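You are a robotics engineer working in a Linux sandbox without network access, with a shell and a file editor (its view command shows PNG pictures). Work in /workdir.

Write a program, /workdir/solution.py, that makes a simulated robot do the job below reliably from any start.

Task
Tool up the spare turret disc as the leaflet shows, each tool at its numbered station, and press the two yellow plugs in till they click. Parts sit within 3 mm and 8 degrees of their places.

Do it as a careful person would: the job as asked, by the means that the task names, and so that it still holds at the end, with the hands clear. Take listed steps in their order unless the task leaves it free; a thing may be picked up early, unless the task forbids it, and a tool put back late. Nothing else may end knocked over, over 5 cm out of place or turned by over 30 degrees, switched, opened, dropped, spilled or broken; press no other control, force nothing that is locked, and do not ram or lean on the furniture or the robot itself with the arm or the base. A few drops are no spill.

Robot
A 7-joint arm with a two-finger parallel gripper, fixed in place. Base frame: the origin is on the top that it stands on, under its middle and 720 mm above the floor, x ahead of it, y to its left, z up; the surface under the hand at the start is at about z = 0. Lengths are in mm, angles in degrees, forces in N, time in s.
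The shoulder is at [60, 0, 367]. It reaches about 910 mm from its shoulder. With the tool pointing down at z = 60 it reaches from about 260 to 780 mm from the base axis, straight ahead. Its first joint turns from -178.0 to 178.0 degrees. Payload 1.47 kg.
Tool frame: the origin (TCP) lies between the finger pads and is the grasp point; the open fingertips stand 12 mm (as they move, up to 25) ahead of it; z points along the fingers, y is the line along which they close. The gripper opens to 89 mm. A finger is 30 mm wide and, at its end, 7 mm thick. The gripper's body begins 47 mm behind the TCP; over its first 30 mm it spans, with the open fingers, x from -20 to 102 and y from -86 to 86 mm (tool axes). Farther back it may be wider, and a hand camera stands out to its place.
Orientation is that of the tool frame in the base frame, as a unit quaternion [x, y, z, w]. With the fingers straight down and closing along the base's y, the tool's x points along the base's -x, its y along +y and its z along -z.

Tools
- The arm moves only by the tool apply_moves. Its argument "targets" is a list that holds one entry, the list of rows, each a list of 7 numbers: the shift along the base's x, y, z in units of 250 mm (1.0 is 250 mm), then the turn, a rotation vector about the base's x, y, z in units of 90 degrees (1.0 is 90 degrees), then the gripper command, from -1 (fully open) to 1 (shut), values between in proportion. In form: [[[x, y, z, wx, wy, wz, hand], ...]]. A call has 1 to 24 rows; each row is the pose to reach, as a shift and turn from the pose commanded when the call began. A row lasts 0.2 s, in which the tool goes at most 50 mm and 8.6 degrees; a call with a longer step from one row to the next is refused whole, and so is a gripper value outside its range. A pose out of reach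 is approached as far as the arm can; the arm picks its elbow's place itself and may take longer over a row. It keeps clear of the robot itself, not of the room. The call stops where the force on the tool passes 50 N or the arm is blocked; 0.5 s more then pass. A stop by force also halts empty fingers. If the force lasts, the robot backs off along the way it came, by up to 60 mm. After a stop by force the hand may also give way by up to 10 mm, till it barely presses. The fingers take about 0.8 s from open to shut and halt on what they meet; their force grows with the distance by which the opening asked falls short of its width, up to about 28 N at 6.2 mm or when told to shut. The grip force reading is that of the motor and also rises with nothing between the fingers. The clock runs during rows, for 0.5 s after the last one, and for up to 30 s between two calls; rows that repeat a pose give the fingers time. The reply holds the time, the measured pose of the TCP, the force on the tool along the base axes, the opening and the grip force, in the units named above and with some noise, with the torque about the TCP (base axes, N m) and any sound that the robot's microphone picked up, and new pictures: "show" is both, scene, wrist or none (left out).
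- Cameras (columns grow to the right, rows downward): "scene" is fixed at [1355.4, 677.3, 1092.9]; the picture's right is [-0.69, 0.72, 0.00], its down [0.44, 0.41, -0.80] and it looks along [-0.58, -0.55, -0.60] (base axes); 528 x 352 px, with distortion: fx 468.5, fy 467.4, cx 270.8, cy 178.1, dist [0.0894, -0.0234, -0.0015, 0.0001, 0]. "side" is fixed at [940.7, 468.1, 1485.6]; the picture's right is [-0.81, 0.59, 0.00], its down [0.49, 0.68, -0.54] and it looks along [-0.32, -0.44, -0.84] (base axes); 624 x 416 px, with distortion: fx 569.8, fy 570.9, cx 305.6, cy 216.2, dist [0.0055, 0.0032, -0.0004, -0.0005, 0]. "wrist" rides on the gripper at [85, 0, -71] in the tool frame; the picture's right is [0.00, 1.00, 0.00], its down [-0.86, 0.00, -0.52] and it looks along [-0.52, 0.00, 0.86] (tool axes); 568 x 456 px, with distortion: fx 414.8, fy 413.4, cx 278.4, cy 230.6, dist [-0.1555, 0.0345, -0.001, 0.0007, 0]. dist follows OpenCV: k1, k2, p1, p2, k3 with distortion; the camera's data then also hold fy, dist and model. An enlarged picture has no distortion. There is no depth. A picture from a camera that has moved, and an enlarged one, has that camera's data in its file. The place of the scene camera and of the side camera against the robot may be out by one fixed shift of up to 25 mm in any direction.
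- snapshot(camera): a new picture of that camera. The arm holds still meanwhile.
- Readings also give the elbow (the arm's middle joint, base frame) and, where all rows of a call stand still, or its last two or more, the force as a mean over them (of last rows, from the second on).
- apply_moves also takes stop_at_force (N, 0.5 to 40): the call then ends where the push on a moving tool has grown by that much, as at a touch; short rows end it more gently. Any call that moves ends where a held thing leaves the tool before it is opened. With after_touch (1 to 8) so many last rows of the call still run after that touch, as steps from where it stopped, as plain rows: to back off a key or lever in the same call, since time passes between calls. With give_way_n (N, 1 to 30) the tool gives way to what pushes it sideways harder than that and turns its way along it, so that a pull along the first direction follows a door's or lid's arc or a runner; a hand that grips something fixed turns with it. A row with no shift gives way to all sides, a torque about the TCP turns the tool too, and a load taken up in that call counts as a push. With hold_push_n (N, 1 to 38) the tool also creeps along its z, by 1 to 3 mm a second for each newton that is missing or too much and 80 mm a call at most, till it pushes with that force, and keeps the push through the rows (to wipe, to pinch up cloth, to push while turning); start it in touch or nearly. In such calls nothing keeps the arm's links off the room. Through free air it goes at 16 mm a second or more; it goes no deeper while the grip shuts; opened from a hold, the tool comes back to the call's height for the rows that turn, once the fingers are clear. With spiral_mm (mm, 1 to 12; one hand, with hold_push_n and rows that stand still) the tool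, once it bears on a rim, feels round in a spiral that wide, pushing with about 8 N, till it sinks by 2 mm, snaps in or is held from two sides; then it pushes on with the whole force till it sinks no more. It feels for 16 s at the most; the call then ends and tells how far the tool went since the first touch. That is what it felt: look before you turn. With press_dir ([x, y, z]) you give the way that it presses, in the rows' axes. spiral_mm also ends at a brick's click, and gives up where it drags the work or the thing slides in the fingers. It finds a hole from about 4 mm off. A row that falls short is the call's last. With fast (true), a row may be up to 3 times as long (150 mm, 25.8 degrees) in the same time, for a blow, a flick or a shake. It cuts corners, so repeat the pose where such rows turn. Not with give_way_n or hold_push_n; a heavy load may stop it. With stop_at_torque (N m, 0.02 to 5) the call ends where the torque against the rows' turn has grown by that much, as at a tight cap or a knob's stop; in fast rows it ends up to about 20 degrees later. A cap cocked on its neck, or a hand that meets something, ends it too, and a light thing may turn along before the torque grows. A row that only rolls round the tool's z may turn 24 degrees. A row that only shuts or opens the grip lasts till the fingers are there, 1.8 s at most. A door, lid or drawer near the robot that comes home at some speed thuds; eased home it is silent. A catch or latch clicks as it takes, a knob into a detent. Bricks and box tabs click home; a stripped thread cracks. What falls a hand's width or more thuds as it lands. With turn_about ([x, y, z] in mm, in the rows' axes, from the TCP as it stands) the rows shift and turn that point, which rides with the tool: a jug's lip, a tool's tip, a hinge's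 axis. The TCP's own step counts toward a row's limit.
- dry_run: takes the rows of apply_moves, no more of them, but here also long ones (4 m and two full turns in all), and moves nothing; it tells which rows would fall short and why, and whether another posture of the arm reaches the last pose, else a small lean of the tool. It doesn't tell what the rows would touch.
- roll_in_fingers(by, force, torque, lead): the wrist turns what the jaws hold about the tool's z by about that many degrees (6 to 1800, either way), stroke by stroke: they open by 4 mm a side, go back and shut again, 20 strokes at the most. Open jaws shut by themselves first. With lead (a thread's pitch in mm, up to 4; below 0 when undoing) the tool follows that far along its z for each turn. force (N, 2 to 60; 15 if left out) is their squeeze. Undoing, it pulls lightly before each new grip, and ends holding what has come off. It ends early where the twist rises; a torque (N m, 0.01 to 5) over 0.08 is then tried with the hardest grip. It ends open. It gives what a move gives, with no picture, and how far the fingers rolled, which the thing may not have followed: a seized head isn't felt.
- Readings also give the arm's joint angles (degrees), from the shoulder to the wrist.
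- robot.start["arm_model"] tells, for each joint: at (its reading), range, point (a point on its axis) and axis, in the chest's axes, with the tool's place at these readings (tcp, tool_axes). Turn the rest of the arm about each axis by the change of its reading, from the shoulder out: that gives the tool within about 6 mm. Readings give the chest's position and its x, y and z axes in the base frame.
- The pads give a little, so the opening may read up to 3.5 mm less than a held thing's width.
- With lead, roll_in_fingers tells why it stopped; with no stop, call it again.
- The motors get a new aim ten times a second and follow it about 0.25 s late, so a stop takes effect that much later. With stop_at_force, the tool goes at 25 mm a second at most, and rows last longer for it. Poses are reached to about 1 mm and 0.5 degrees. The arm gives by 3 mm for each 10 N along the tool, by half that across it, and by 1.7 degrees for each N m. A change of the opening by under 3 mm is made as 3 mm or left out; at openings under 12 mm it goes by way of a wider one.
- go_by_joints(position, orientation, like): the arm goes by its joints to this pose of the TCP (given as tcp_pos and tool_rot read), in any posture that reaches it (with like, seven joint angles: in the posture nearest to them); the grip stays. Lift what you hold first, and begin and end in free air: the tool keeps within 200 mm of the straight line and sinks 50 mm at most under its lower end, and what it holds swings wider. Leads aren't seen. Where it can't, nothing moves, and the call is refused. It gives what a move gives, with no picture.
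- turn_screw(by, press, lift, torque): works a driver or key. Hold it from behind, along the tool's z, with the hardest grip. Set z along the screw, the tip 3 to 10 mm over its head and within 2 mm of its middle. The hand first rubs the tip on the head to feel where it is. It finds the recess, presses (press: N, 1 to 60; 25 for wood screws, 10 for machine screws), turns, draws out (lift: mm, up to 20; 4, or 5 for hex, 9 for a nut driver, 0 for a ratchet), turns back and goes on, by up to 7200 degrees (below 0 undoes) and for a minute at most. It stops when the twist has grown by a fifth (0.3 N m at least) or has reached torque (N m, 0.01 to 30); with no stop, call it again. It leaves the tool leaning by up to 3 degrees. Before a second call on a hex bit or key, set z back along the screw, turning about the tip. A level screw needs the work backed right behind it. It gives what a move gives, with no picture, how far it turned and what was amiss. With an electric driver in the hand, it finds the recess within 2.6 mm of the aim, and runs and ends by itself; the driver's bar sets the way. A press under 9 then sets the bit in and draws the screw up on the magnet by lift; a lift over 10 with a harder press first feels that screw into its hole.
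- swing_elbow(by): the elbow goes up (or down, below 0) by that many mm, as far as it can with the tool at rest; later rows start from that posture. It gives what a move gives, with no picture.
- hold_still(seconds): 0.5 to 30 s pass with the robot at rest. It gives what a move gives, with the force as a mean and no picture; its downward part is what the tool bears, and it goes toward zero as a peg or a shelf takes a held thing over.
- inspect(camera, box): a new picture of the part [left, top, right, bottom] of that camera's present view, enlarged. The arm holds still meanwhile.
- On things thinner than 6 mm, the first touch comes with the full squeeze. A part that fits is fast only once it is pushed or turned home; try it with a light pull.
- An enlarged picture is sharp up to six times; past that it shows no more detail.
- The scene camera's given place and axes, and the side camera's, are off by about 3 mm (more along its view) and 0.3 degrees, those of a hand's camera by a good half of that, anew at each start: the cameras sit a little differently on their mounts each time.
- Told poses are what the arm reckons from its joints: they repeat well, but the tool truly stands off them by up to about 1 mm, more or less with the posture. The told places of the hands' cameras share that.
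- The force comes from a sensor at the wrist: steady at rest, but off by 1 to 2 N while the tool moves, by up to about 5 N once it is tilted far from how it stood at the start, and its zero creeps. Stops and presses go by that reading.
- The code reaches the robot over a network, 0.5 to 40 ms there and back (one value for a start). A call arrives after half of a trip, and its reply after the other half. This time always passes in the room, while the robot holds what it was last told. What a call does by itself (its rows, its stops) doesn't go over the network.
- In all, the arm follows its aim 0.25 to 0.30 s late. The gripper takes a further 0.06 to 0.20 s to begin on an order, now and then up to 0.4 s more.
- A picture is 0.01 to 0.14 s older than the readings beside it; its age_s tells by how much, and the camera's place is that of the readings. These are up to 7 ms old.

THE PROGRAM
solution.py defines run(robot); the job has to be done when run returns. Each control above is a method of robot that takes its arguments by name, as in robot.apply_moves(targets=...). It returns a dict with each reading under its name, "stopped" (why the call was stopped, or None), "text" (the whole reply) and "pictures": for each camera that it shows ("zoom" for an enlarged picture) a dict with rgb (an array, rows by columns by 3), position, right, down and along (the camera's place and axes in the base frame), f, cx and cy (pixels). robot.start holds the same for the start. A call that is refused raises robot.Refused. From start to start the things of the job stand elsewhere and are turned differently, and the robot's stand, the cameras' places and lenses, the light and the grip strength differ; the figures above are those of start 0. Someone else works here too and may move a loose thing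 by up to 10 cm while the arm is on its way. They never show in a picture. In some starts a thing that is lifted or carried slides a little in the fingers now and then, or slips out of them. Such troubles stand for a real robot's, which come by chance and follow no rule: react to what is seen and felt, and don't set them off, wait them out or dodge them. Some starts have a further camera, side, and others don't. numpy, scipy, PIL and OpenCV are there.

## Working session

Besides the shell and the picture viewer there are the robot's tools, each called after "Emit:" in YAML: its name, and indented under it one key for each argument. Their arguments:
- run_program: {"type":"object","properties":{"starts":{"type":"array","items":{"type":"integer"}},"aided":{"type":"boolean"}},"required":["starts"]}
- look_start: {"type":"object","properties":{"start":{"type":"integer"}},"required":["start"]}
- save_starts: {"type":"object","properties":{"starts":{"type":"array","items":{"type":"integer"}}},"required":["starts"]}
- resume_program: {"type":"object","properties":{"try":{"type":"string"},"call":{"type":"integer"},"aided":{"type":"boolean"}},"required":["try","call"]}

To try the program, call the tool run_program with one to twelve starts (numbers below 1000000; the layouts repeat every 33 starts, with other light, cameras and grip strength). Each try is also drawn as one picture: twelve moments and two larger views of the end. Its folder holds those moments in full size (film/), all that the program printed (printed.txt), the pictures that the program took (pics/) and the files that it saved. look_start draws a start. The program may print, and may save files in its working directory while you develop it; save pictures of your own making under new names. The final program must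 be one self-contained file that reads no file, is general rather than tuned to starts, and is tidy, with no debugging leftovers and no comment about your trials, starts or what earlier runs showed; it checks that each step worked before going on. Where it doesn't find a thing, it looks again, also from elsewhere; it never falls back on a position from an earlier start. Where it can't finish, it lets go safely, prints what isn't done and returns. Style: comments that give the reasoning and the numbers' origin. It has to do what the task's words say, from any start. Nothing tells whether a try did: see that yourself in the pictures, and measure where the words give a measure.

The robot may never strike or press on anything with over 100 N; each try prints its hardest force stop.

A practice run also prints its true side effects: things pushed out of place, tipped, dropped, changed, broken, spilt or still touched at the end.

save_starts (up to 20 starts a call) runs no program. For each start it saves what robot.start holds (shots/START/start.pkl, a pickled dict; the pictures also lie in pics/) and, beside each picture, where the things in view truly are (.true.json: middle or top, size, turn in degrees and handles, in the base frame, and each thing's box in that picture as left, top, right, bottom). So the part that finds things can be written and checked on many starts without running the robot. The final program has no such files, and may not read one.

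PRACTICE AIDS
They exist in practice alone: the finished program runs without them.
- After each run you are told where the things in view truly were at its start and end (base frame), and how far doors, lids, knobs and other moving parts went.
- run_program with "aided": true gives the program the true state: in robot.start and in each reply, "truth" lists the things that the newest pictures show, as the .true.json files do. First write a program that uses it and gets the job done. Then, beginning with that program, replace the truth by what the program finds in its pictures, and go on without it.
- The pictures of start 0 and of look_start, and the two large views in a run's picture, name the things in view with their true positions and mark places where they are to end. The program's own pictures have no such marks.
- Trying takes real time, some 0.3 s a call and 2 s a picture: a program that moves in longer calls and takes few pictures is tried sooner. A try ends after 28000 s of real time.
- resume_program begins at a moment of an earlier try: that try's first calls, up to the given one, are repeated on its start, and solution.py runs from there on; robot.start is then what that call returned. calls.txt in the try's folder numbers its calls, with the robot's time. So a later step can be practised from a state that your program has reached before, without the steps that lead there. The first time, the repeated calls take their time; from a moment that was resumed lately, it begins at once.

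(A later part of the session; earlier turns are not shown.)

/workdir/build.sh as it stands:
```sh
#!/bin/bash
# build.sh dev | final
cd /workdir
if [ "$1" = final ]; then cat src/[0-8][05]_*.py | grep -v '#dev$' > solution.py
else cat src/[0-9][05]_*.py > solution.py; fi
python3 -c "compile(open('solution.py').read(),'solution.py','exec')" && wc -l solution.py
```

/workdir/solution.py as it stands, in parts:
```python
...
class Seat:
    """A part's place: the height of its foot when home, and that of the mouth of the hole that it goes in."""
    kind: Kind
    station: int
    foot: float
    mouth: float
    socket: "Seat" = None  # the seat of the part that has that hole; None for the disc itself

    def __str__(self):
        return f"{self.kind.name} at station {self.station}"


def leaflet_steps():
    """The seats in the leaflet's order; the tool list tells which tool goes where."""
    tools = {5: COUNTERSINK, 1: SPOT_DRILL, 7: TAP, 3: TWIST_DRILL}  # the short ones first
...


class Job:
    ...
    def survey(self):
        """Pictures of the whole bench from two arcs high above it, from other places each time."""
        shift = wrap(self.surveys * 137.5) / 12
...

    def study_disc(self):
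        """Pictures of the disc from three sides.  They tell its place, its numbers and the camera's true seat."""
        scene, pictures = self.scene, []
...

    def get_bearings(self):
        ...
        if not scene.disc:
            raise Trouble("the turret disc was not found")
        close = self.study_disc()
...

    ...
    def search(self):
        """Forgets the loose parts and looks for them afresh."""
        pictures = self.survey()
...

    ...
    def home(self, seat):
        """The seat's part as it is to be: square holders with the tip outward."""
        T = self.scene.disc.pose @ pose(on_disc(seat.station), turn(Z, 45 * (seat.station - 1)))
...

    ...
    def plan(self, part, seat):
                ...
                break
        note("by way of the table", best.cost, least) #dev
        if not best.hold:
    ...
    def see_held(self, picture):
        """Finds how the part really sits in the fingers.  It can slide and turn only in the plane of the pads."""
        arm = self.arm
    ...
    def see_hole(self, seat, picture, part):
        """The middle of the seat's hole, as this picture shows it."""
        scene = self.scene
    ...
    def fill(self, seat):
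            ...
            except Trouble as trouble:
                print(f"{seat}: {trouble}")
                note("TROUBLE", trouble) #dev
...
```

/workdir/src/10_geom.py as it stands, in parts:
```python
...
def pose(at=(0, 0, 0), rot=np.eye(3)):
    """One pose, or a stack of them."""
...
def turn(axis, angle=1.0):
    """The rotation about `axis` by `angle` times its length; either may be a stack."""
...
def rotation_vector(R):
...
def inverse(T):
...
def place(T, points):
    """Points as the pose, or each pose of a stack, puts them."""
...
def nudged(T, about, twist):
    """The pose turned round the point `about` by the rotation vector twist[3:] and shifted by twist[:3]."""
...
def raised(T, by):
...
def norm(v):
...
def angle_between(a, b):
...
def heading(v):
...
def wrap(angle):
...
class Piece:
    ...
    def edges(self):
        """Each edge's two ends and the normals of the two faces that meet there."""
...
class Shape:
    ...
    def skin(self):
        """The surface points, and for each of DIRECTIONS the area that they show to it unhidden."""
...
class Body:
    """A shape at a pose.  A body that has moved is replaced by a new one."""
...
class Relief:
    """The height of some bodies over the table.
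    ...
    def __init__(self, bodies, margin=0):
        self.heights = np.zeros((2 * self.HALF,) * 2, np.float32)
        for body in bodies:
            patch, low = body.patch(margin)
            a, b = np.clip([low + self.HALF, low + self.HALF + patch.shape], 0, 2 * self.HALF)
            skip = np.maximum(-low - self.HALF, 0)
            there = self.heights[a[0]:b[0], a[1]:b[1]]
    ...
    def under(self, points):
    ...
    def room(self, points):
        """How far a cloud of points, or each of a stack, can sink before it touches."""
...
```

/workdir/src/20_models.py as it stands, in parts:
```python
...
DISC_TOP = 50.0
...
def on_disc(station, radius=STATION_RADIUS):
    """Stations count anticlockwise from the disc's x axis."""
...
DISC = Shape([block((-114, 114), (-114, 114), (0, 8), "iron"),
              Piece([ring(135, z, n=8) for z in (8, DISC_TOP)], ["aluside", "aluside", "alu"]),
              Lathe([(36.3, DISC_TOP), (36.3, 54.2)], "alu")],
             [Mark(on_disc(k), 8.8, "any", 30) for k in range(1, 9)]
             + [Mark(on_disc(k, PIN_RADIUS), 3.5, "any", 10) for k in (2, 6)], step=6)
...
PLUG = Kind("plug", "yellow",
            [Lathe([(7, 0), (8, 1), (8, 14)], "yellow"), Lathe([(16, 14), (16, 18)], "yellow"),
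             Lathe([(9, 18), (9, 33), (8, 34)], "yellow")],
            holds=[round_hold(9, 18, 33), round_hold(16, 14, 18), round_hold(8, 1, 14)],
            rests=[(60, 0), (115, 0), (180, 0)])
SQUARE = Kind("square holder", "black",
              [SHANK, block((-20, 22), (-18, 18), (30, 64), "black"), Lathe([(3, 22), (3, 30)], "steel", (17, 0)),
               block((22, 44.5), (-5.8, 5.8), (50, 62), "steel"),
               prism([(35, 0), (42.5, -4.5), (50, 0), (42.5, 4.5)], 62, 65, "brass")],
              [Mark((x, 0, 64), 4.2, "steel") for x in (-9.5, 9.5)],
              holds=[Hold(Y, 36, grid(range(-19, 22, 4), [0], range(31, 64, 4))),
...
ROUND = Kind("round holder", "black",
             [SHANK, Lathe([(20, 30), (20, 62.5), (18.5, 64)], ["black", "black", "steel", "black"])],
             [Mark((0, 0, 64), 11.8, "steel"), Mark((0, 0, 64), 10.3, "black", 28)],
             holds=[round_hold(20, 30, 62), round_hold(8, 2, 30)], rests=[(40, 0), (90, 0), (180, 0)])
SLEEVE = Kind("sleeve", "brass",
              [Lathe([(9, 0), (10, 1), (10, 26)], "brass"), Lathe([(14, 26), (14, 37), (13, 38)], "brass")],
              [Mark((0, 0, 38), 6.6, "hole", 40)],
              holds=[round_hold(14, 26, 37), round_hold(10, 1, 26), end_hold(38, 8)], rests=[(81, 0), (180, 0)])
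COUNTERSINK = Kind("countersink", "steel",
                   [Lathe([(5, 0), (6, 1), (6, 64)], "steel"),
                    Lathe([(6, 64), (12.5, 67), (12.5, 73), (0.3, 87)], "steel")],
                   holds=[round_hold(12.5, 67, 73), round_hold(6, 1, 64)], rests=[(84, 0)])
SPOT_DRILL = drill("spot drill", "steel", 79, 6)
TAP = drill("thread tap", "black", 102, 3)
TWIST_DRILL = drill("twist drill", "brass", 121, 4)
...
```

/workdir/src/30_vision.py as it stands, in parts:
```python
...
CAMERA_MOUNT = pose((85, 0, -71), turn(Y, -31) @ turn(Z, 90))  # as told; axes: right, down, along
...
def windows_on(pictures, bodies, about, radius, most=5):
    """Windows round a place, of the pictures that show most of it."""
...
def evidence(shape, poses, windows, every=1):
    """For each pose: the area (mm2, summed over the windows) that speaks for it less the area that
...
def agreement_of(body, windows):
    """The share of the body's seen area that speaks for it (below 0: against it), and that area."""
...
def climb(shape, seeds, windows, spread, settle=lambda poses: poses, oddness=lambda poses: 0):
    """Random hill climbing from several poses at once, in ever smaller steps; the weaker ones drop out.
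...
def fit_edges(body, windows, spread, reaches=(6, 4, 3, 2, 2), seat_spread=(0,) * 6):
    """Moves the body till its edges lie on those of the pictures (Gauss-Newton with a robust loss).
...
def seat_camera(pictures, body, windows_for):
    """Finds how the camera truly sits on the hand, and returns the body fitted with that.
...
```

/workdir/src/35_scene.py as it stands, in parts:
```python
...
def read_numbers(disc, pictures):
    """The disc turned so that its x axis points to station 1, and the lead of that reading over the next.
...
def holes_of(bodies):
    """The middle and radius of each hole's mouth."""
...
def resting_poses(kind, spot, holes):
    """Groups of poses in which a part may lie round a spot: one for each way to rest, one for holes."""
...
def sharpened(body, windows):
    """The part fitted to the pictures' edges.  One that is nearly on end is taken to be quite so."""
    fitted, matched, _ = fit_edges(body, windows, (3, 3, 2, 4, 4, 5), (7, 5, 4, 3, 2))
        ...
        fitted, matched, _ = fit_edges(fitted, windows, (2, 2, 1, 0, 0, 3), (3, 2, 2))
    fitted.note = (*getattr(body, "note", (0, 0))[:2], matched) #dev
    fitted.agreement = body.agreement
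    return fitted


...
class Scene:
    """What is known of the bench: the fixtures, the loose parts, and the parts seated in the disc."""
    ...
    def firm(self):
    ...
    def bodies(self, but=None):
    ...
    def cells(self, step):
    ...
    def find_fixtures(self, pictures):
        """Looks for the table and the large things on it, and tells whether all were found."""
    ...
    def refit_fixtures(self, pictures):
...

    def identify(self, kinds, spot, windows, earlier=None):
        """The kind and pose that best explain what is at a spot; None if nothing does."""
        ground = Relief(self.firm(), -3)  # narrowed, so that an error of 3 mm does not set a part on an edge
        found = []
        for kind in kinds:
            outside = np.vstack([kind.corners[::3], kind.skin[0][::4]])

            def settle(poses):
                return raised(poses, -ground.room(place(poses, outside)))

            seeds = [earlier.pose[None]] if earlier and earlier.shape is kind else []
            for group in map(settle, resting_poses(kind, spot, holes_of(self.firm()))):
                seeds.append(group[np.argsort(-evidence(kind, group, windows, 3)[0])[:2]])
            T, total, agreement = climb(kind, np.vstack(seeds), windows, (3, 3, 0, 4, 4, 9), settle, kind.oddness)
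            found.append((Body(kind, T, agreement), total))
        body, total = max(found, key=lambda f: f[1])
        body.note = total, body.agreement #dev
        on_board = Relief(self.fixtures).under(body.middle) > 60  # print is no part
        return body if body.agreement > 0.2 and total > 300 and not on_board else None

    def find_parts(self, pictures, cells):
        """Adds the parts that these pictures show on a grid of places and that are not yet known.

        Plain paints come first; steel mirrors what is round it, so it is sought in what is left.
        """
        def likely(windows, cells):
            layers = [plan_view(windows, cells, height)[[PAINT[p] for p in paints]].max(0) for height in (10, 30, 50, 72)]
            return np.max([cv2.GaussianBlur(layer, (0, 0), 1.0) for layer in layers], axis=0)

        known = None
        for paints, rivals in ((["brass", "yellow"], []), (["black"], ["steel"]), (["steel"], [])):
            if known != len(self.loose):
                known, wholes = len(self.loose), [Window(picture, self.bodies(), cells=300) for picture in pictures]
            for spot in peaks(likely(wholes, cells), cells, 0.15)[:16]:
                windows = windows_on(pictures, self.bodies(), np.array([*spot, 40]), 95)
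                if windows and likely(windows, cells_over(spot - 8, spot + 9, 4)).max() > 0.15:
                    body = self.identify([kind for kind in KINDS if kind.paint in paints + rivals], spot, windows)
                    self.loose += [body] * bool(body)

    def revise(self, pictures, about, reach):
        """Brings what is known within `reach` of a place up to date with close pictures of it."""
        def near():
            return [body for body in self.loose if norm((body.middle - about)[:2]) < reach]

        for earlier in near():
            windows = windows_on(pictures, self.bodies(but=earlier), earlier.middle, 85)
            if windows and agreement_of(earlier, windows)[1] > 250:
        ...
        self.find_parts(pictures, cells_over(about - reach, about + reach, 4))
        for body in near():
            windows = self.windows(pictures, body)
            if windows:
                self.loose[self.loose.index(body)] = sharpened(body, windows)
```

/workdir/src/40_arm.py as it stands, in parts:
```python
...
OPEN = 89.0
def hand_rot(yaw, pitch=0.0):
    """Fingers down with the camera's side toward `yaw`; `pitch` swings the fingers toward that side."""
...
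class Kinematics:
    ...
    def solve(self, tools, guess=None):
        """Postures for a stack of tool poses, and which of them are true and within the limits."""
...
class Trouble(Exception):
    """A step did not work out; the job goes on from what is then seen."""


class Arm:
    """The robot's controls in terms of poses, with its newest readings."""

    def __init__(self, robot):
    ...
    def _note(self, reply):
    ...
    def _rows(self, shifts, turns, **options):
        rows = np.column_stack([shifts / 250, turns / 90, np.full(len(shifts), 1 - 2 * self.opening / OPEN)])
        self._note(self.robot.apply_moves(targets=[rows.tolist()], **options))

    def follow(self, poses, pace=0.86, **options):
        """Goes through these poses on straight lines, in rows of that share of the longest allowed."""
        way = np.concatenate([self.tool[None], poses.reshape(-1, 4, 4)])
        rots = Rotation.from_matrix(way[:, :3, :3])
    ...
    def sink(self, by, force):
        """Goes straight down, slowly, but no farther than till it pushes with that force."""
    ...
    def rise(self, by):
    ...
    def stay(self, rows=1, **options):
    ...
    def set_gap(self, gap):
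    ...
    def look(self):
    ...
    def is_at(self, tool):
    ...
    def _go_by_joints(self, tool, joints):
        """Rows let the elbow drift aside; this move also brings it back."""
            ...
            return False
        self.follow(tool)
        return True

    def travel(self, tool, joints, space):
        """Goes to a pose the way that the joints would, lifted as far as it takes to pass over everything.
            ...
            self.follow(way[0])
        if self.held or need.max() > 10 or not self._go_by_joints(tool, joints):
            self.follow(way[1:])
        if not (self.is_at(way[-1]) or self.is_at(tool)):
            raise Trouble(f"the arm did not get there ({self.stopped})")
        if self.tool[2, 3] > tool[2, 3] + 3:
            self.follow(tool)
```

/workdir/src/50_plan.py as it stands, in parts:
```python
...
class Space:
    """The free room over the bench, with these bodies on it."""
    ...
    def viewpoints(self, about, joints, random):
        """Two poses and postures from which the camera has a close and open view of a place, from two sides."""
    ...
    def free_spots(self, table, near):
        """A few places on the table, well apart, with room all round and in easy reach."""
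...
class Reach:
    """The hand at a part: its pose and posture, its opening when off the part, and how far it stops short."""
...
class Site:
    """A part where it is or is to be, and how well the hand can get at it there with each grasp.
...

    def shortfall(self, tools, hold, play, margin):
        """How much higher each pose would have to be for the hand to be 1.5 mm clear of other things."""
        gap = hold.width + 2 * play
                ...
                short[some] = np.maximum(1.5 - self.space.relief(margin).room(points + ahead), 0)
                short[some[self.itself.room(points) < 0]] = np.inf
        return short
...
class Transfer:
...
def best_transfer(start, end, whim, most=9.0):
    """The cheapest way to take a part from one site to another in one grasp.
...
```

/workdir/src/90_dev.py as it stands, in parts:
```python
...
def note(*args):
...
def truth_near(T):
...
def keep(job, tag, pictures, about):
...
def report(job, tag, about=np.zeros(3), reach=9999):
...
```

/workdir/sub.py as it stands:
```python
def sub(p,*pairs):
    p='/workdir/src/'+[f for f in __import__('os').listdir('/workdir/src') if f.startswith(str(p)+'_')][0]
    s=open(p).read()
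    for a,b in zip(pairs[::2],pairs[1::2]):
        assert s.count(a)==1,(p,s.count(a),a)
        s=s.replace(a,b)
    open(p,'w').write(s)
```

View /workdir/v/m.png

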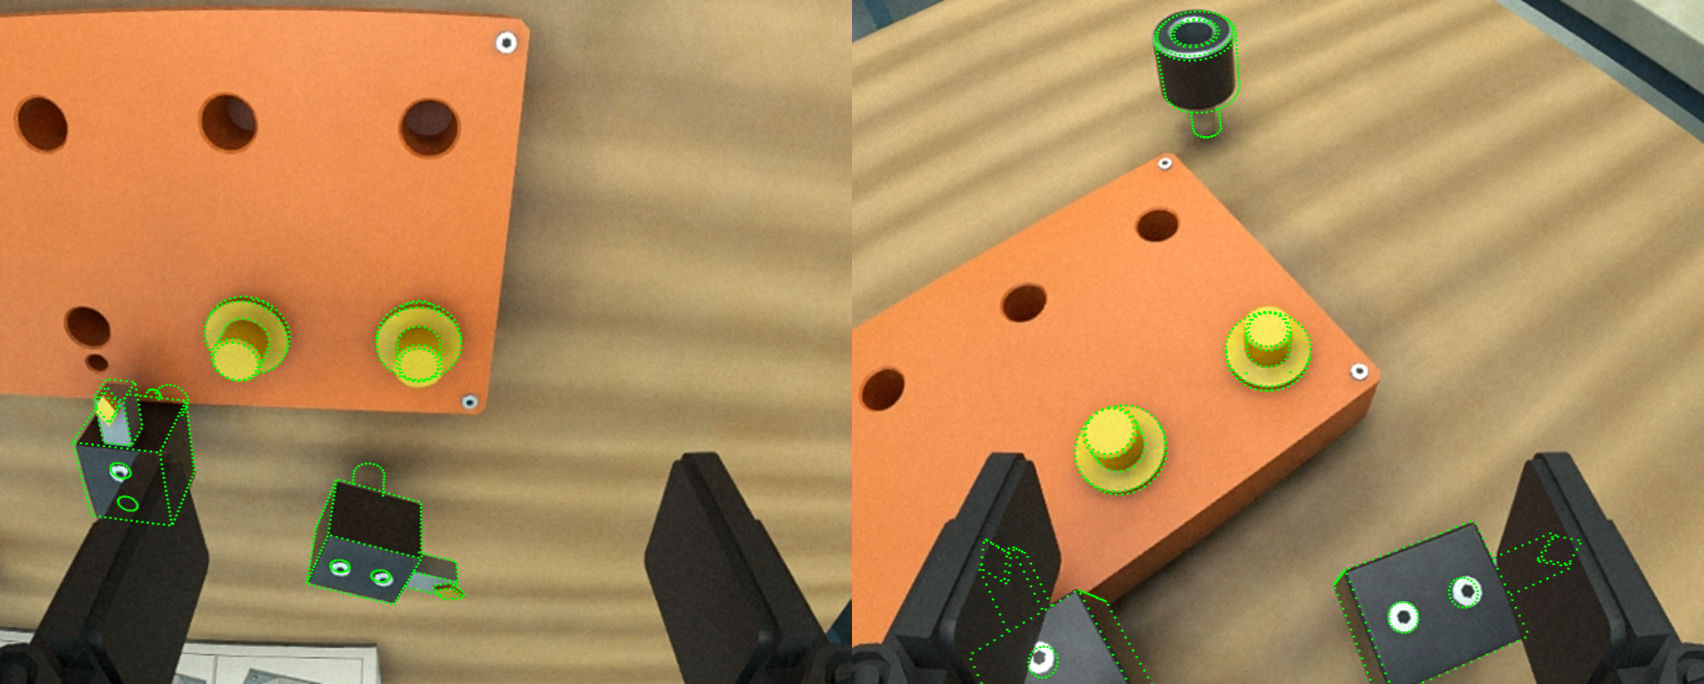

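```bash
cd /workdir && python3 - <<'EOF'
import sys; sys.path.insert(0,'/workdir')
from sub import sub
sub(10,'''        for body in bodies:
            patch, low = body.patch(margin)''','''        for body in bodies:
            if body.shape.corners[:, 2].max() <= 0:
                continue  # the table itself
            patch, low = body.patch(margin)''')
s=open('src/35_scene.py').read()
a=s.index('    def identify(self'); b=s.index('    def find_parts(self')
s=s[:a]+'''    def identify(self, kinds, spot, windows, earlier=None):
        """The part that best explains what is at a spot; None if nothing does.

        Colours give each kind's best upright pose and its best other pose.  Edges then decide between the near ones.
        """
        ground = Relief(self.firm(), -3)  # narrowed, so that an error of 3 mm does not set a part on an edge
        found = []
        for kind in kinds:
            outside = np.vstack([kind.corners[::3], kind.skin[0][::4]])

            def settle(poses):
                return raised(poses, -ground.room(place(poses, outside)))

            def climbed(seeds):
                T, total, agreement = climb(kind, seeds, windows, (3, 3, 0, 4, 4, 9), settle, kind.oddness)
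                return total, Body(kind, T, agreement)

            seeds = [earlier.pose[None]] if earlier and earlier.shape is kind else []
            for group in map(settle, resting_poses(kind, spot, holes_of(self.firm()))):
                seeds.append(group[np.argsort(-evidence(kind, group, windows, 3)[0])[:2]])
            seeds = np.vstack(seeds)
            upright = seeds[:, 2, 2] > 0.9
            found += [climbed(seeds[upright]), climbed(seeds[~upright])]
            lying = found[-1][1].pose
            if abs(lying[2, 2]) < 0.6:  # it may as well lie end for end
                found.append(climbed(nudged(lying, place(lying, kind.middle), np.array([0, 0, 0, 0, 0, 180]))[None]))
        most = max(total for total, _ in found)
        best, least = None, 0
        for total, body in found:
            if total > max(0.8 * most, 300) and body.agreement > 0.2:
                body, matched = sharpened(body, windows)
                body.note = total, body.agreement, matched #dev
                on_board = Relief(self.fixtures).under(body.middle) > 60  # print is no part
                if total * (0.6 + matched) > least and not on_board:
                    best, least = body, total * (0.6 + matched)
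        return best

'''+s[b:]
open('src/35_scene.py','w').write(s)
sub(35,'''    """The part fitted to the pictures' edges.  One that is nearly on end is taken to be quite so."""''',
'''    """The part fitted to the pictures' edges, and the share that match.  One nearly on end is taken to be quite so."""''',
'''    fitted.note = (*getattr(body, "note", (0, 0))[:2], matched) #dev
    fitted.agreement = body.agreement
    return fitted
''','''    return Body(body.shape, fitted.pose, body.agreement), matched
''',
'''        def near():
            return [body for body in self.loose if norm((body.middle - about)[:2]) < reach]

        for earlier in near():
''','''        for earlier in [body for body in self.loose if norm((body.middle - about)[:2]) < reach]:
''',
'''        for body in near():
            windows = self.windows(pictures, body)
            if windows:
                self.loose[self.loose.index(body)] = sharpened(body, windows)
''','')
sub(40,'''        if self.held or need.max() > 10 or not self._go_by_joints(tool, joints):
''','''        drifted = abs(self.joints[2]) > 25 and not self.held and need.max() < 10
        if not (drifted and self._go_by_joints(tool, joints)):
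''','''        self.follow(tool)
        return True
''','''        return True
''','''        if self.tool[2, 3] > tool[2, 3] + 3:''','''        if self.tool[2, 3] > tool[2, 3] + 5:''')
EOF
cat > src/60_job.py <<'EOF'


# ------------------------------------------------------------------- the job

@dataclass(frozen=True)
class Seat:
    """A part's place: the height of its foot when home, and that of the mouth of the hole that it goes in."""
    kind: Kind
    station: int
    foot: float
    mouth: float
    socket: "Seat" = None  # the seat of the part that has that hole; None for the disc itself

    @property
    def depth(self):
        return self.mouth - self.foot

    def __str__(self):
        return f"{self.kind.name} at station {self.station}"


def leaflet_steps():
    """The seats in the leaflet's order; the tool list tells which tool goes where."""
    tools = {5: COUNTERSINK, 1: SPOT_DRILL, 7: TAP, 3: TWIST_DRILL}  # the short ones first
    plugs = [Seat(PLUG, k, 36, DISC_TOP) for k in (4, 8)]
    squares = [Seat(SQUARE, k, 20, DISC_TOP) for k in (2, 6)]
    rounds = [Seat(ROUND, k, 20, DISC_TOP) for k in tools]
    sleeves = [Seat(SLEEVE, holder.station, 58, 84, holder) for holder in rounds]
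    return plugs + squares + rounds + sleeves + [Seat(tools[s.station], s.station, 56, 96, s) for s in sleeves]


SEATS = leaflet_steps()


class Job:
    def __init__(self, robot):
        self.arm, self.scene = Arm(robot), Scene()
        self.random = np.random.default_rng(0)
        self.surveys = 0
        self.setbacks = []  # where parts were when an attempt on them failed
        self.pressed = set()  # the seats whose plugs have clicked

    def space(self, but=None):
        return Space(self.arm.kinematics, self.scene.bodies(but))

    def go(self, tool, joints=None):
        self.arm.travel(tool, self.arm.kinematics.solve(tool[None], joints)[0][0], self.space())

    # Looking

    def survey(self):
        """Pictures of the whole bench from two arcs high above it, from other places each time."""
        shift = wrap(self.surveys * 137.5) / 12
        self.surveys += 1
        self.arm.opening = OPEN
        inner = [(way, 400, 600, 15) for way in (-135, -90, -45, 0, 45)]
        outer = [(way, 600, 560, 28) for way in range(50, -131, -30)]
        pictures = []
        for way, radius, height, pitch in inner[1:] + outer + inner[:1]:
            R = hand_rot(way + shift, pitch)
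            eye = self.arm.kinematics.shoulder * [1, 1, 0] + turn(Z, way + shift) @ (radius, 0, height)
            self.go(pose(eye - R @ CAMERA_MOUNT[:3, 3], R))
            pictures.append(self.arm.look())
        return pictures

    def study_disc(self, height):
        """Pictures of the disc from three sides."""
        self.arm.opening = OPEN
        above, pictures = self.scene.disc.pose[:3, 3] + height * Z, []
        for side in (-120, 0, 120):
            self.go(pose(above, hand_rot(heading(above - self.arm.kinematics.shoulder) + side)))
            pictures.append(self.arm.look())
        return pictures

    def get_bearings(self):
        """Finds the fixtures, the disc's numbers, the camera's true seat and the parts."""
        scene, pictures = self.scene, []
        self.arm.rise(100)
        for _ in range(3):
            pictures += self.survey()
            if scene.find_fixtures(pictures):
                break
        if not scene.disc:
            raise Trouble("the turret disc was not found")
        close = self.study_disc(250)
        disc = seat_camera(pictures[::2] + close, scene.disc, lambda: scene.windows(close, scene.disc))
        note("disc z", disc.pose[2, 3]) #dev
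        scene.disc, lead = read_numbers(Body(DISC, raised(disc.pose, -disc.pose[2, 3])), close)
        note("disc", scene.disc.pose[:3, 3], heading(scene.disc.pose[:3, 0]), lead, self.arm.camera.seat[:3, 3]) #dev
        if lead < 0.1:  # a clear reading leads by about 0.3
            scene.disc, _ = read_numbers(scene.disc, self.study_disc(200))
        scene.refit_fixtures(pictures + close)
        scene.find_parts(pictures + close, scene.cells(4))
        keep(self, "survey", pictures + close, scene.disc.middle) #dev
        report(self, "survey") #dev

    def look_closely(self, about):
        self.arm.opening = OPEN
        pictures = []
        for tool, joints in self.space().viewpoints(about, self.arm.joints, self.random):
            self.go(tool, joints)
            pictures.append(self.arm.look())
        keep(self, "close", pictures, about) #dev
        if pictures:
            self.scene.revise(pictures, about, 110)
        self.claim_seats()
        report(self, "close", about, 60) #dev

    def search(self):
        """Forgets the loose parts and looks for them afresh."""
        pictures = self.survey()
        self.scene.loose = []
        keep(self, "search", pictures, self.scene.disc.middle) #dev
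        self.scene.find_parts(pictures, self.scene.cells(4))
        report(self, "search") #dev

    def setbacks_at(self, part):
        return sum(norm((spot - part.middle)[:2]) < 40 for spot in self.setbacks)

    def find(self, kind):
        """The handiest loose part of a kind, just seen from close by; None if there is none."""
        def awkwardness(part):
            crowd = sum(norm(other.middle - part.middle) < 80 for other in self.scene.loose)
            return 3 * self.setbacks_at(part) + (part.pose[2, 2] < 0.9) + crowd + 10 * max(0.5 - part.agreement, 0)

        def candidates():
            return [body for body in self.scene.loose if body.shape is kind]

        for _ in range(6):
            if not candidates():
                break
            about = min(candidates(), key=awkwardness).middle
            self.look_closely(about)
            for part in candidates():
                if norm(part.middle - about) < 40:
                    return part
        return None

    # Keeping track of the seats

    def home(self, seat):
        """The seat's part as it is to be: square holders with the tip outward."""
        T = self.scene.disc.pose @ pose(on_disc(seat.station), turn(Z, 45 * (seat.station - 1)))
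        if seat.socket:
            T[:2, 3] = self.scene.seated[seat.socket].pose[:2, 3]
        T[2, 3] = seat.foot
        return Body(seat.kind, T)

    def is_due(self, seat):
        return seat not in self.scene.seated and (not seat.socket or seat.socket in self.scene.seated)

    def claim_seats(self):
        """Counts as seated the loose parts that are seen to be home, within the task's 3 mm and 8 degrees."""
        for seat in SEATS:
            if self.is_due(seat) and (seat.kind is not PLUG or seat in self.pressed):
                home = self.home(seat)
                for part in [body for body in self.scene.loose if body.shape is seat.kind]:
                    axes = [2] if seat.kind.turned else [0, 2]
                    if norm(part.middle - home.middle) < 2.8 and angle_between(part.pose.T[axes, :3], home.pose.T[axes, :3]).max() < 6:
                        self.scene.loose.remove(part)
                        self.scene.seated[seat] = home
                        note("claimed", seat) #dev
                        break

    def doubt(self, seat):
        """Takes a seat's part and those in it for loose, till a close look has shown where they are."""
        about = self.scene.seated[seat].middle
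        for other in SEATS[SEATS.index(seat):]:
            if other.station == seat.station and other in self.scene.seated:
                self.scene.loose.append(self.scene.seated.pop(other))
        self.look_closely(about)

    def check_seats(self):
        """Looks at the whole disc once more, for a part may have been disturbed since it was seated."""
        pictures = self.study_disc(290)
        keep(self, "final", pictures, self.scene.disc.middle) #dev
        for seat in SEATS:
            part = self.scene.seated.get(seat)
            if part:
                agreement, _ = agreement_of(part, self.scene.windows(pictures, part))
                note("final", seat, agreement, truth_near(part.pose)) #dev
                if agreement < 0.15:
                    self.doubt(seat)

    # Planning

    def seat_site(self, seat, space):
        return Site(space, self.home(seat), seat.depth - 12)  # a part is let go only when 12 mm of it are in the hole

    def whim(self, part):
        return lambda count: 0.3 * self.setbacks_at(part) * self.random.random(count)

    def table_sites(self, kind, space):
        """For each of a few free spots: the sites of a part standing there, or lying there in several ways."""
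        for spot in space.free_spots(self.scene.table, self.scene.disc.middle):
            poses = [pose(spot, turn(Z, yaw) @ rest) @ pose(-kind.middle) for rest in kind.rests
                     for yaw in range(0, 360, 360 if kind.turned and rest[2, 2] > 0.99 else 45) if rest[2, 2] > 0.99 or abs(rest[2, 2]) < 0.6]
            yield [Site(space, Body(kind, raised(T, -place(T, kind.corners)[:, 2].min()))) for T in poses]

    def plan(self, part, seat=None):
        """A transfer of the part to its seat or, failing that, to a spot where it can be taken better; and which it is.

        Without a seat, the part is only to be put out of the way.
        """
        space, whim = self.space(but=part), self.whim(part)
        start, end = Site(space, part), seat and self.seat_site(seat, space)
        best = direct = best_transfer(start, end, whim) if seat else Transfer(np.inf)
        least = direct.cost
        note("direct", direct.cost) #dev
        for sites in self.table_sites(part.shape, space):
            if least < (7 if best is direct else 10):
                break
            for between in sites:
                first = best_transfer(start, between, whim, min(least - 2, 9))
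                cost = first.cost + (min(best_transfer(between, end, whim).cost, 12) if seat and first.hold else 2)
                if cost < least:
                    best, least = first, cost
            note("by way of the table", best.cost, least) #dev
        return best, best is direct

    # Handling

    def pick(self, part, transfer):
        arm, reach, name = self.arm, transfer.start, part.shape.name
        grasp = inverse(reach.part.pose) @ reach.tool
        note("grasp", transfer.hold.width, grasp[:3, 3], "lean", angle_between(reach.tool[:3, 2], -Z), angle_between(transfer.end.tool[:3, 2], -Z), "gap", reach.gap, transfer.end.gap, "short", transfer.end.short, reach.joints, transfer.end.joints) #dev
        arm.opening = reach.gap
        self.go(raised(reach.tool, 80), reach.joints)
        # A last look, for the part may have been moved meanwhile.
        picture = arm.look()
        keep(self, "hover", [picture], part.middle) #dev
        windows, seen = self.scene.windows([picture], part), reach.part
        if windows:
            seen, matched, _ = fit_edges(seen, windows, (1.5, 1.5, 0, 0, 0, 2), (6, 4, 3, 2))
            agreement, area = agreement_of(seen, windows)
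            note("hover", seen.middle - part.middle, matched, agreement, area, truth_near(pose(part.middle))) #dev
            if area > 100 and agreement < 0.4 * part.agreement:
                raise Trouble(f"the {name} is no longer where it was")
        tool = seen.pose @ grasp
        arm.follow(np.array([raised(tool, 65), tool]), stop_at_force=7)
        if not arm.is_at(tool):
            raise Trouble(f"the hand met something on its way down to the {name}")
        off = place(inverse(arm.tool), tool[:3, 3]) * [1, 0, 1]
        arm.set_gap(0)
        note("gap", arm.gap, off) #dev
        if not -4 < arm.gap - transfer.hold.width < 2:  # the pads give a little
            arm.set_gap(reach.gap)
            raise Trouble(f"the fingers did not get hold of the {name}")
        self.scene.loose.remove(part)
        arm.held = Body(part.shape, pose(off) @ inverse(grasp))
        arm.rise(35)

    def see_held(self, picture):
        """Finds how the part really sits in the fingers.  It can slide and turn only in the plane of the pads."""
        arm, tool = self.arm, picture.hand.pose
        part = Body(arm.held.shape, tool @ arm.held.pose)
        windows = self.scene.windows([picture], part)
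        slack = np.kron(np.eye(2), tool[:3, :3]) * (2, 0.4, 2, 0.3, 3, 0.3)
        guesses = [part, Body(part.shape, climb(part.shape, part.pose[None].repeat(4, 0), windows, slack * [2, 0, 2, 0, 2, 0])[0])]
        fits = [fit_edges(guess, windows, slack, (10, 7, 5, 4, 3, 2))[:2] for guess in guesses]
        for f, m in fits: note("held", place(inverse(tool), f.middle) - arm.held.middle, rotation_vector((inverse(tool) @ f.pose @ inverse(arm.held.pose))[:3, :3]), m, agreement_of(f, windows)) #dev
        part, _ = fits[int(fits[1][1] > fits[0][1] + 0.08)]  # only a clearly better match shows that it has slid
        arm.held = Body(part.shape, inverse(tool) @ part.pose)
        return part

    def see_hole(self, seat, picture, part):
        """The middle of the seat's hole, as this picture shows it."""
        scene, mouth = self.scene, self.home(seat).pose[:3, 3]
        socket = scene.seated[seat.socket] if seat.socket else scene.disc
        windows = windows_on([picture], [*scene.bodies(but=socket), part], socket.middle, socket.shape.radius + 20)
        if windows:
            fitted, matched, _ = fit_edges(socket, windows, (0.8, 0.8, 0, 0, 0, 0.2), (5, 4, 3, 2))
            note("hole", place(fitted.pose @ inverse(socket.pose), mouth) - mouth, matched, agreement_of(fitted, windows)) #dev
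            mouth = place(fitted.pose @ inverse(socket.pose), mouth)
        return mouth[:2]

    def insert(self, seat, transfer):
        """Puts the held part into its hole and tells whether it was felt to go right home."""
        arm, reach = self.arm, transfer.end
        goal = reach.part.pose.copy()

        def left():
            return (arm.tool @ arm.held.pose)[2, 3] - seat.foot

        self.go(raised(goal, seat.depth + 25) @ inverse(arm.held.pose), reach.joints)
        for _ in range(3):
            for above in (10, 5):
                picture = arm.look()
                keep(self, "held", [picture], goal[:3, 3]) #dev
                goal[:2, 3] = self.see_hole(seat, picture, self.see_held(picture))
                arm.follow(raised(goal, seat.depth + above) @ inverse(arm.held.pose))
            # The part may sit otherwise than planned, and the hand have to stop elsewhere.
            site, tool = self.seat_site(seat, self.space()), goal @ inverse(arm.held.pose)
            short = site.shortfall(tool[None], transfer.hold, 5, 1, False)[0]
            note("aim", (arm.tool @ arm.held.pose - goal)[:2, 3], "short", short) #dev
            if short > site.may_drop + 4:
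                raise Trouble(f"the {seat.kind.name} has turned too far in the fingers")
            arm.sink(left() - (short or -3), 8)
            note("left", left(), truth_near(goal)) #dev
            if left() > seat.depth - 4:
                arm.stay(8, hold_push_n=10, spiral_mm=4, press_dir=[0, 0, -1])
                note("left after spiral", left()) #dev
            if left() < seat.depth - 4:
                break
            arm.rise(20)
        else:
            raise Trouble(f"the {seat.kind.name} did not find its hole")
        if seat.kind is PLUG and short < 1:
            # Push fits take up to 24 N, at which the arm gives by 7 mm.
            clicks = arm.clicks
            arm.sink(left() + 14, 30)
            note("left after push", left(), arm.clicks) #dev
            if arm.clicks > clicks or left() < 0.5:
                self.pressed.add(seat)
        elif left() > short + 2:
            arm.stay(8, hold_push_n=12, spiral_mm=2, press_dir=[0, 0, -1])
            note("left after push", left()) #dev
        return seat in self.pressed if seat.kind is PLUG else abs(left()) < 2.5 and short < 1

    def seat_part(self, seat, transfer):
        self.pressed.discard(seat)
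        felt_home = self.insert(seat, transfer)
        self.let_go(transfer.end.gap)
        part = self.scene.seated[seat] = self.home(seat)
        picture = self.arm.look()
        keep(self, "after", [picture], part.middle) #dev
        agreement, area = agreement_of(part, self.scene.windows([picture], part))
        note("after", felt_home, agreement, area, truth_near(part.pose)) #dev
        if not felt_home or agreement < 0.25:
            self.doubt(seat)

    def let_go(self, gap):
        self.arm.held = None
        self.arm.set_gap(gap)
        self.arm.follow(raised(self.arm.tool, 75), pace=0.5)

    def set_down(self, reach):
        arm = self.arm
        self.go(raised(reach.part.pose, 40) @ inverse(arm.held.pose), reach.joints)
        picture = arm.look()
        keep(self, "held", [picture], reach.part.middle) #dev
        self.see_held(picture)
        arm.follow(raised(reach.part.pose, 12) @ inverse(arm.held.pose))
        arm.sink(18, 4)
        self.scene.loose.append(Body(arm.held.shape, arm.tool @ arm.held.pose))
        self.let_go(reach.gap)

    def put_aside(self):
        """Sets the held part down on a free spot as it hangs, turned with the arm's first joint."""
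        arm = self.arm
        spot = next(self.space().free_spots(self.scene.table, self.scene.disc.middle))
        shoulder, T = arm.kinematics.shoulder, arm.tool @ arm.held.pose
        T = pose(spot, turn(Z, heading(spot - shoulder) - heading(T[:3, 3] - shoulder)) @ T[:3, :3]) @ pose(-arm.held.shape.middle)
        part = Body(arm.held.shape, raised(T, -place(T, arm.held.shape.corners)[:, 2].min()))
        self.set_down(Reach(part, None, None, min(arm.gap + 18, OPEN), 0))

    def clear_round(self, place, but):
        """Moves the loose part that is nearest to a place out of the way, and tells whether there was one."""
        near = [b for b in self.scene.loose if b is not but and norm((b.middle - place)[:2]) < 90]
        for other in sorted(near, key=lambda b: norm(b.middle - place)):
            transfer, _ = self.plan(other)
            if transfer.hold:
                self.pick(other, transfer)
                self.set_down(transfer.end)
                return True
        return False

    # The whole

    def attempt(self, seat, part):
        """One grasp toward getting this part into this seat."""
        home = self.home(seat)
        others = Relief([body for body in self.scene.loose if body is not part], 2)
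        if others.room(place(home.pose, seat.kind.shell)) < 0:
            self.look_closely(home.middle)
            self.clear_round(home.middle, None)
            return
        transfer, direct = self.plan(part, seat)
        if not transfer.hold:
            if not self.clear_round(part.middle, part):
                raise Trouble(f"the hand can't get at the {seat.kind.name}")
            return
        self.pick(part, transfer)
        if direct:
            self.seat_part(seat, transfer)
        else:
            self.set_down(transfer.end)

    def recover(self, trouble):
        """Gets the hand free and empty, and looks for a part that has fallen."""
        for _ in range(3):
            try:
                self.arm.rise(50)
                if self.arm.held:
                    self.put_aside()
                if trouble.fell_at is not None:
                    self.look_closely(trouble.fell_at * [1, 1, 0] + 30 * Z)
                return
            except Trouble as further:
                note("FURTHER TROUBLE", further) #dev
                trouble = further if further.fell_at is not None else trouble

    def fill(self, seat):
        searches = 0
        for _ in range(8):
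            if not self.is_due(seat):
                return
            note("====", seat) #dev
            part = None
            try:
                part = self.find(seat.kind)
                if part:
                    self.attempt(seat, part)
                elif searches < 2 and self.is_due(seat):
                    searches += 1
                    self.search()
                else:
                    return
            except Trouble as trouble:
                print(f"{seat}: {trouble}")
                note("TROUBLE", trouble) #dev
                self.setbacks += [part.middle] if part else []
                self.recover(trouble)

    def work(self):
        self.get_bearings()
        for _ in range(2):
            for seat in SEATS:
                self.fill(seat)
            self.check_seats()
            if len(self.scene.seated) == len(SEATS):
                break


def run(robot):
    job = Job(robot)
    try:
        job.work()
    except Trouble as trouble:
        print(f"Stopped: {trouble}")
        job.recover(trouble)
    missing = [str(seat) for seat in SEATS if seat not in job.scene.seated]
    print("Not done: " + ", ".join(missing) if missing else "The disc is tooled up.")
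EOF
python3 - <<'EOF'
import sys; sys.path.insert(0,'/workdir')
from sub import sub
sub(40,'''    """A step did not work out; the job goes on from what is then seen."""
''','''    """A step did not work out; the job goes on from what is then seen."""

    def __init__(self, what, fell_at=None):
        super().__init__(what)
        self.fell_at = fell_at
''',
'''        self._note(self.robot.apply_moves(targets=[rows.tolist()], **options))
''','''        self._note(self.robot.apply_moves(targets=[rows.tolist()], **options))
        if self.held and (self.gap < 8 or "left the tool" in reply_text(self.stopped)):
            lost, self.held = self.held, None
            raise Trouble(f"the {lost.shape.name} slipped out of the fingers", place(self.tool, lost.middle))
'''.replace('reply_text(self.stopped)','str(self.stopped)'))
sub(50,'''    def shortfall(self, tools, hold, play, margin):
        """How much higher each pose would have to be for the hand to be 1.5 mm clear of other things."""''','''    def shortfall(self, tools, hold, play, margin, mind_part=True):
        """How much higher each pose would have to be for the hand to be 1.5 mm clear of other things."""''',
"short[some[self.itself.room(points) < 0]] = np.inf","short[some[mind_part & (self.itself.room(points) < 0)]] = np.inf")
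EOF
./build.sh dev; time python3 show.py 013_start0 1
```

```text
1913 solution.py
plug [ 618.2 -289.1   40.3] 0.0 (1026.12 0.84 0.72)
plug [ 683.9 -288.6   40. ] 0.0 (1012.78 0.86 0.67)
square holder [ 677.7 -397.8   32.9] 0.0 (3657.28 0.80 0.47)
['square holder [ 676 -399   33] e[1.7 1.2 -0.1] T0/0 dy1 (3657.28 0.80 0.47)', 'plug [ 618 -290   39] e[0.2 0.9 1.3] T0/0 dy0 (1026.12 0.84 0.72)', 'plug [ 684 -290   39] e[-0.1 1.4 1.0] T0/0 dy0 (1012.78 0.86 0.67)']
real	0m3.650s
user	0m3.780s
sys	0m0.241s
```

Emit:
run_program:
  starts: [0]
  aided: true

```text
start 0: the program ran to its end; ended at 1049 s after 569 calls; force stops 0; side effects: none; picture: runs/014_start0/film.png
truly, at the start (base frame, mm): round tool holder middle [432.0, -191.0, 35.0], turned -13.0 degrees; brass reducing sleeve middle [294.0, -125.0, 19.0], turned 72.0 degrees; spot drill middle [7.0, -286.0, 45.0], turned 180.0 degrees; round tool holder middle [432.0, -53.0, 32.0], turned 12.0 degrees; brass reducing sleeve middle [-109.0, -479.0, 19.0], turned 75.0 degrees; twist drill middle [119.0, -286.0, 66.0], turned 180.0 degrees; round tool holder middle [754.0, -137.0, 32.0], turned 8.0 degrees; brass reducing sleeve middle [-154.0, -392.0, 19.0], turned -99.0 degrees; countersink middle [12.0, -401.0, 44.0], turned 73.0 degrees; round tool holder middle [397.0, -495.0, 32.0], turned -135.0 degrees; brass reducing sleeve middle [235.0, -453.0, 19.0], turned 148.0 degrees; thread tap middle [63.0, -286.0, 56.0], turned 180.0 degrees; square turning holder middle [676.0, -399.0, 33.0], turned -19.0 degrees; square turning holder middle [567.0, -336.0, 33.0], turned 87.0 degrees; yellow blanking plug middle [618.0, -290.0, 39.0], turned 180.0 degrees; yellow blanking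 plug middle [684.0, -290.0, 39.0], turned 180.0 degrees
truly, at the end (base frame, mm): round tool holder middle [210.0, -280.0, 52.0], turned -179.0 degrees; brass reducing sleeve middle [300.0, -370.0, 77.0], turned 96.0 degrees; spot drill middle [60.0, -453.0, 40.0], turned -142.0 degrees; round tool holder middle [300.0, -370.0, 52.0], turned -73.0 degrees; brass reducing sleeve middle [210.0, -280.0, 77.0], turned 73.0 degrees; twist drill middle [210.0, -280.0, 117.0], turned -158.0 degrees; round tool holder middle [390.0, -280.0, 52.0], turned -54.0 degrees; brass reducing sleeve middle [390.0, -280.0, 77.0], turned -31.0 degrees; countersink middle [300.0, -370.0, 100.0], turned 114.0 degrees; round tool holder middle [300.0, -190.0, 52.0], turned -98.0 degrees; brass reducing sleeve middle [299.0, -190.0, 77.0], turned 172.0 degrees; thread tap middle [390.0, -280.0, 107.0], turned -88.0 degrees; square turning holder middle [226.0, -206.0, 53.0], turned 135.0 degrees; square turning holder middle [374.0, -354.0, 53.0], turned -45.0 degrees; yellow blanking plug middle [364.0, -217.0, 53.0], turned 177.0 degrees; yellow blanking plug middle [236.0, -344.0, 53.0], turned 140.0 degrees
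sleeve at station 1: the sleeve slipped out of the fingers
spot drill at station 1: the spot drill has turned too far in the fingers
spot drill at station 1: the hand can't get at the spot drill
spot drill at station 1: the fingers did not get hold of the spot drill
spot drill at station 1: the countersink is no longer where it was
Not done: spot drill at station 1
```

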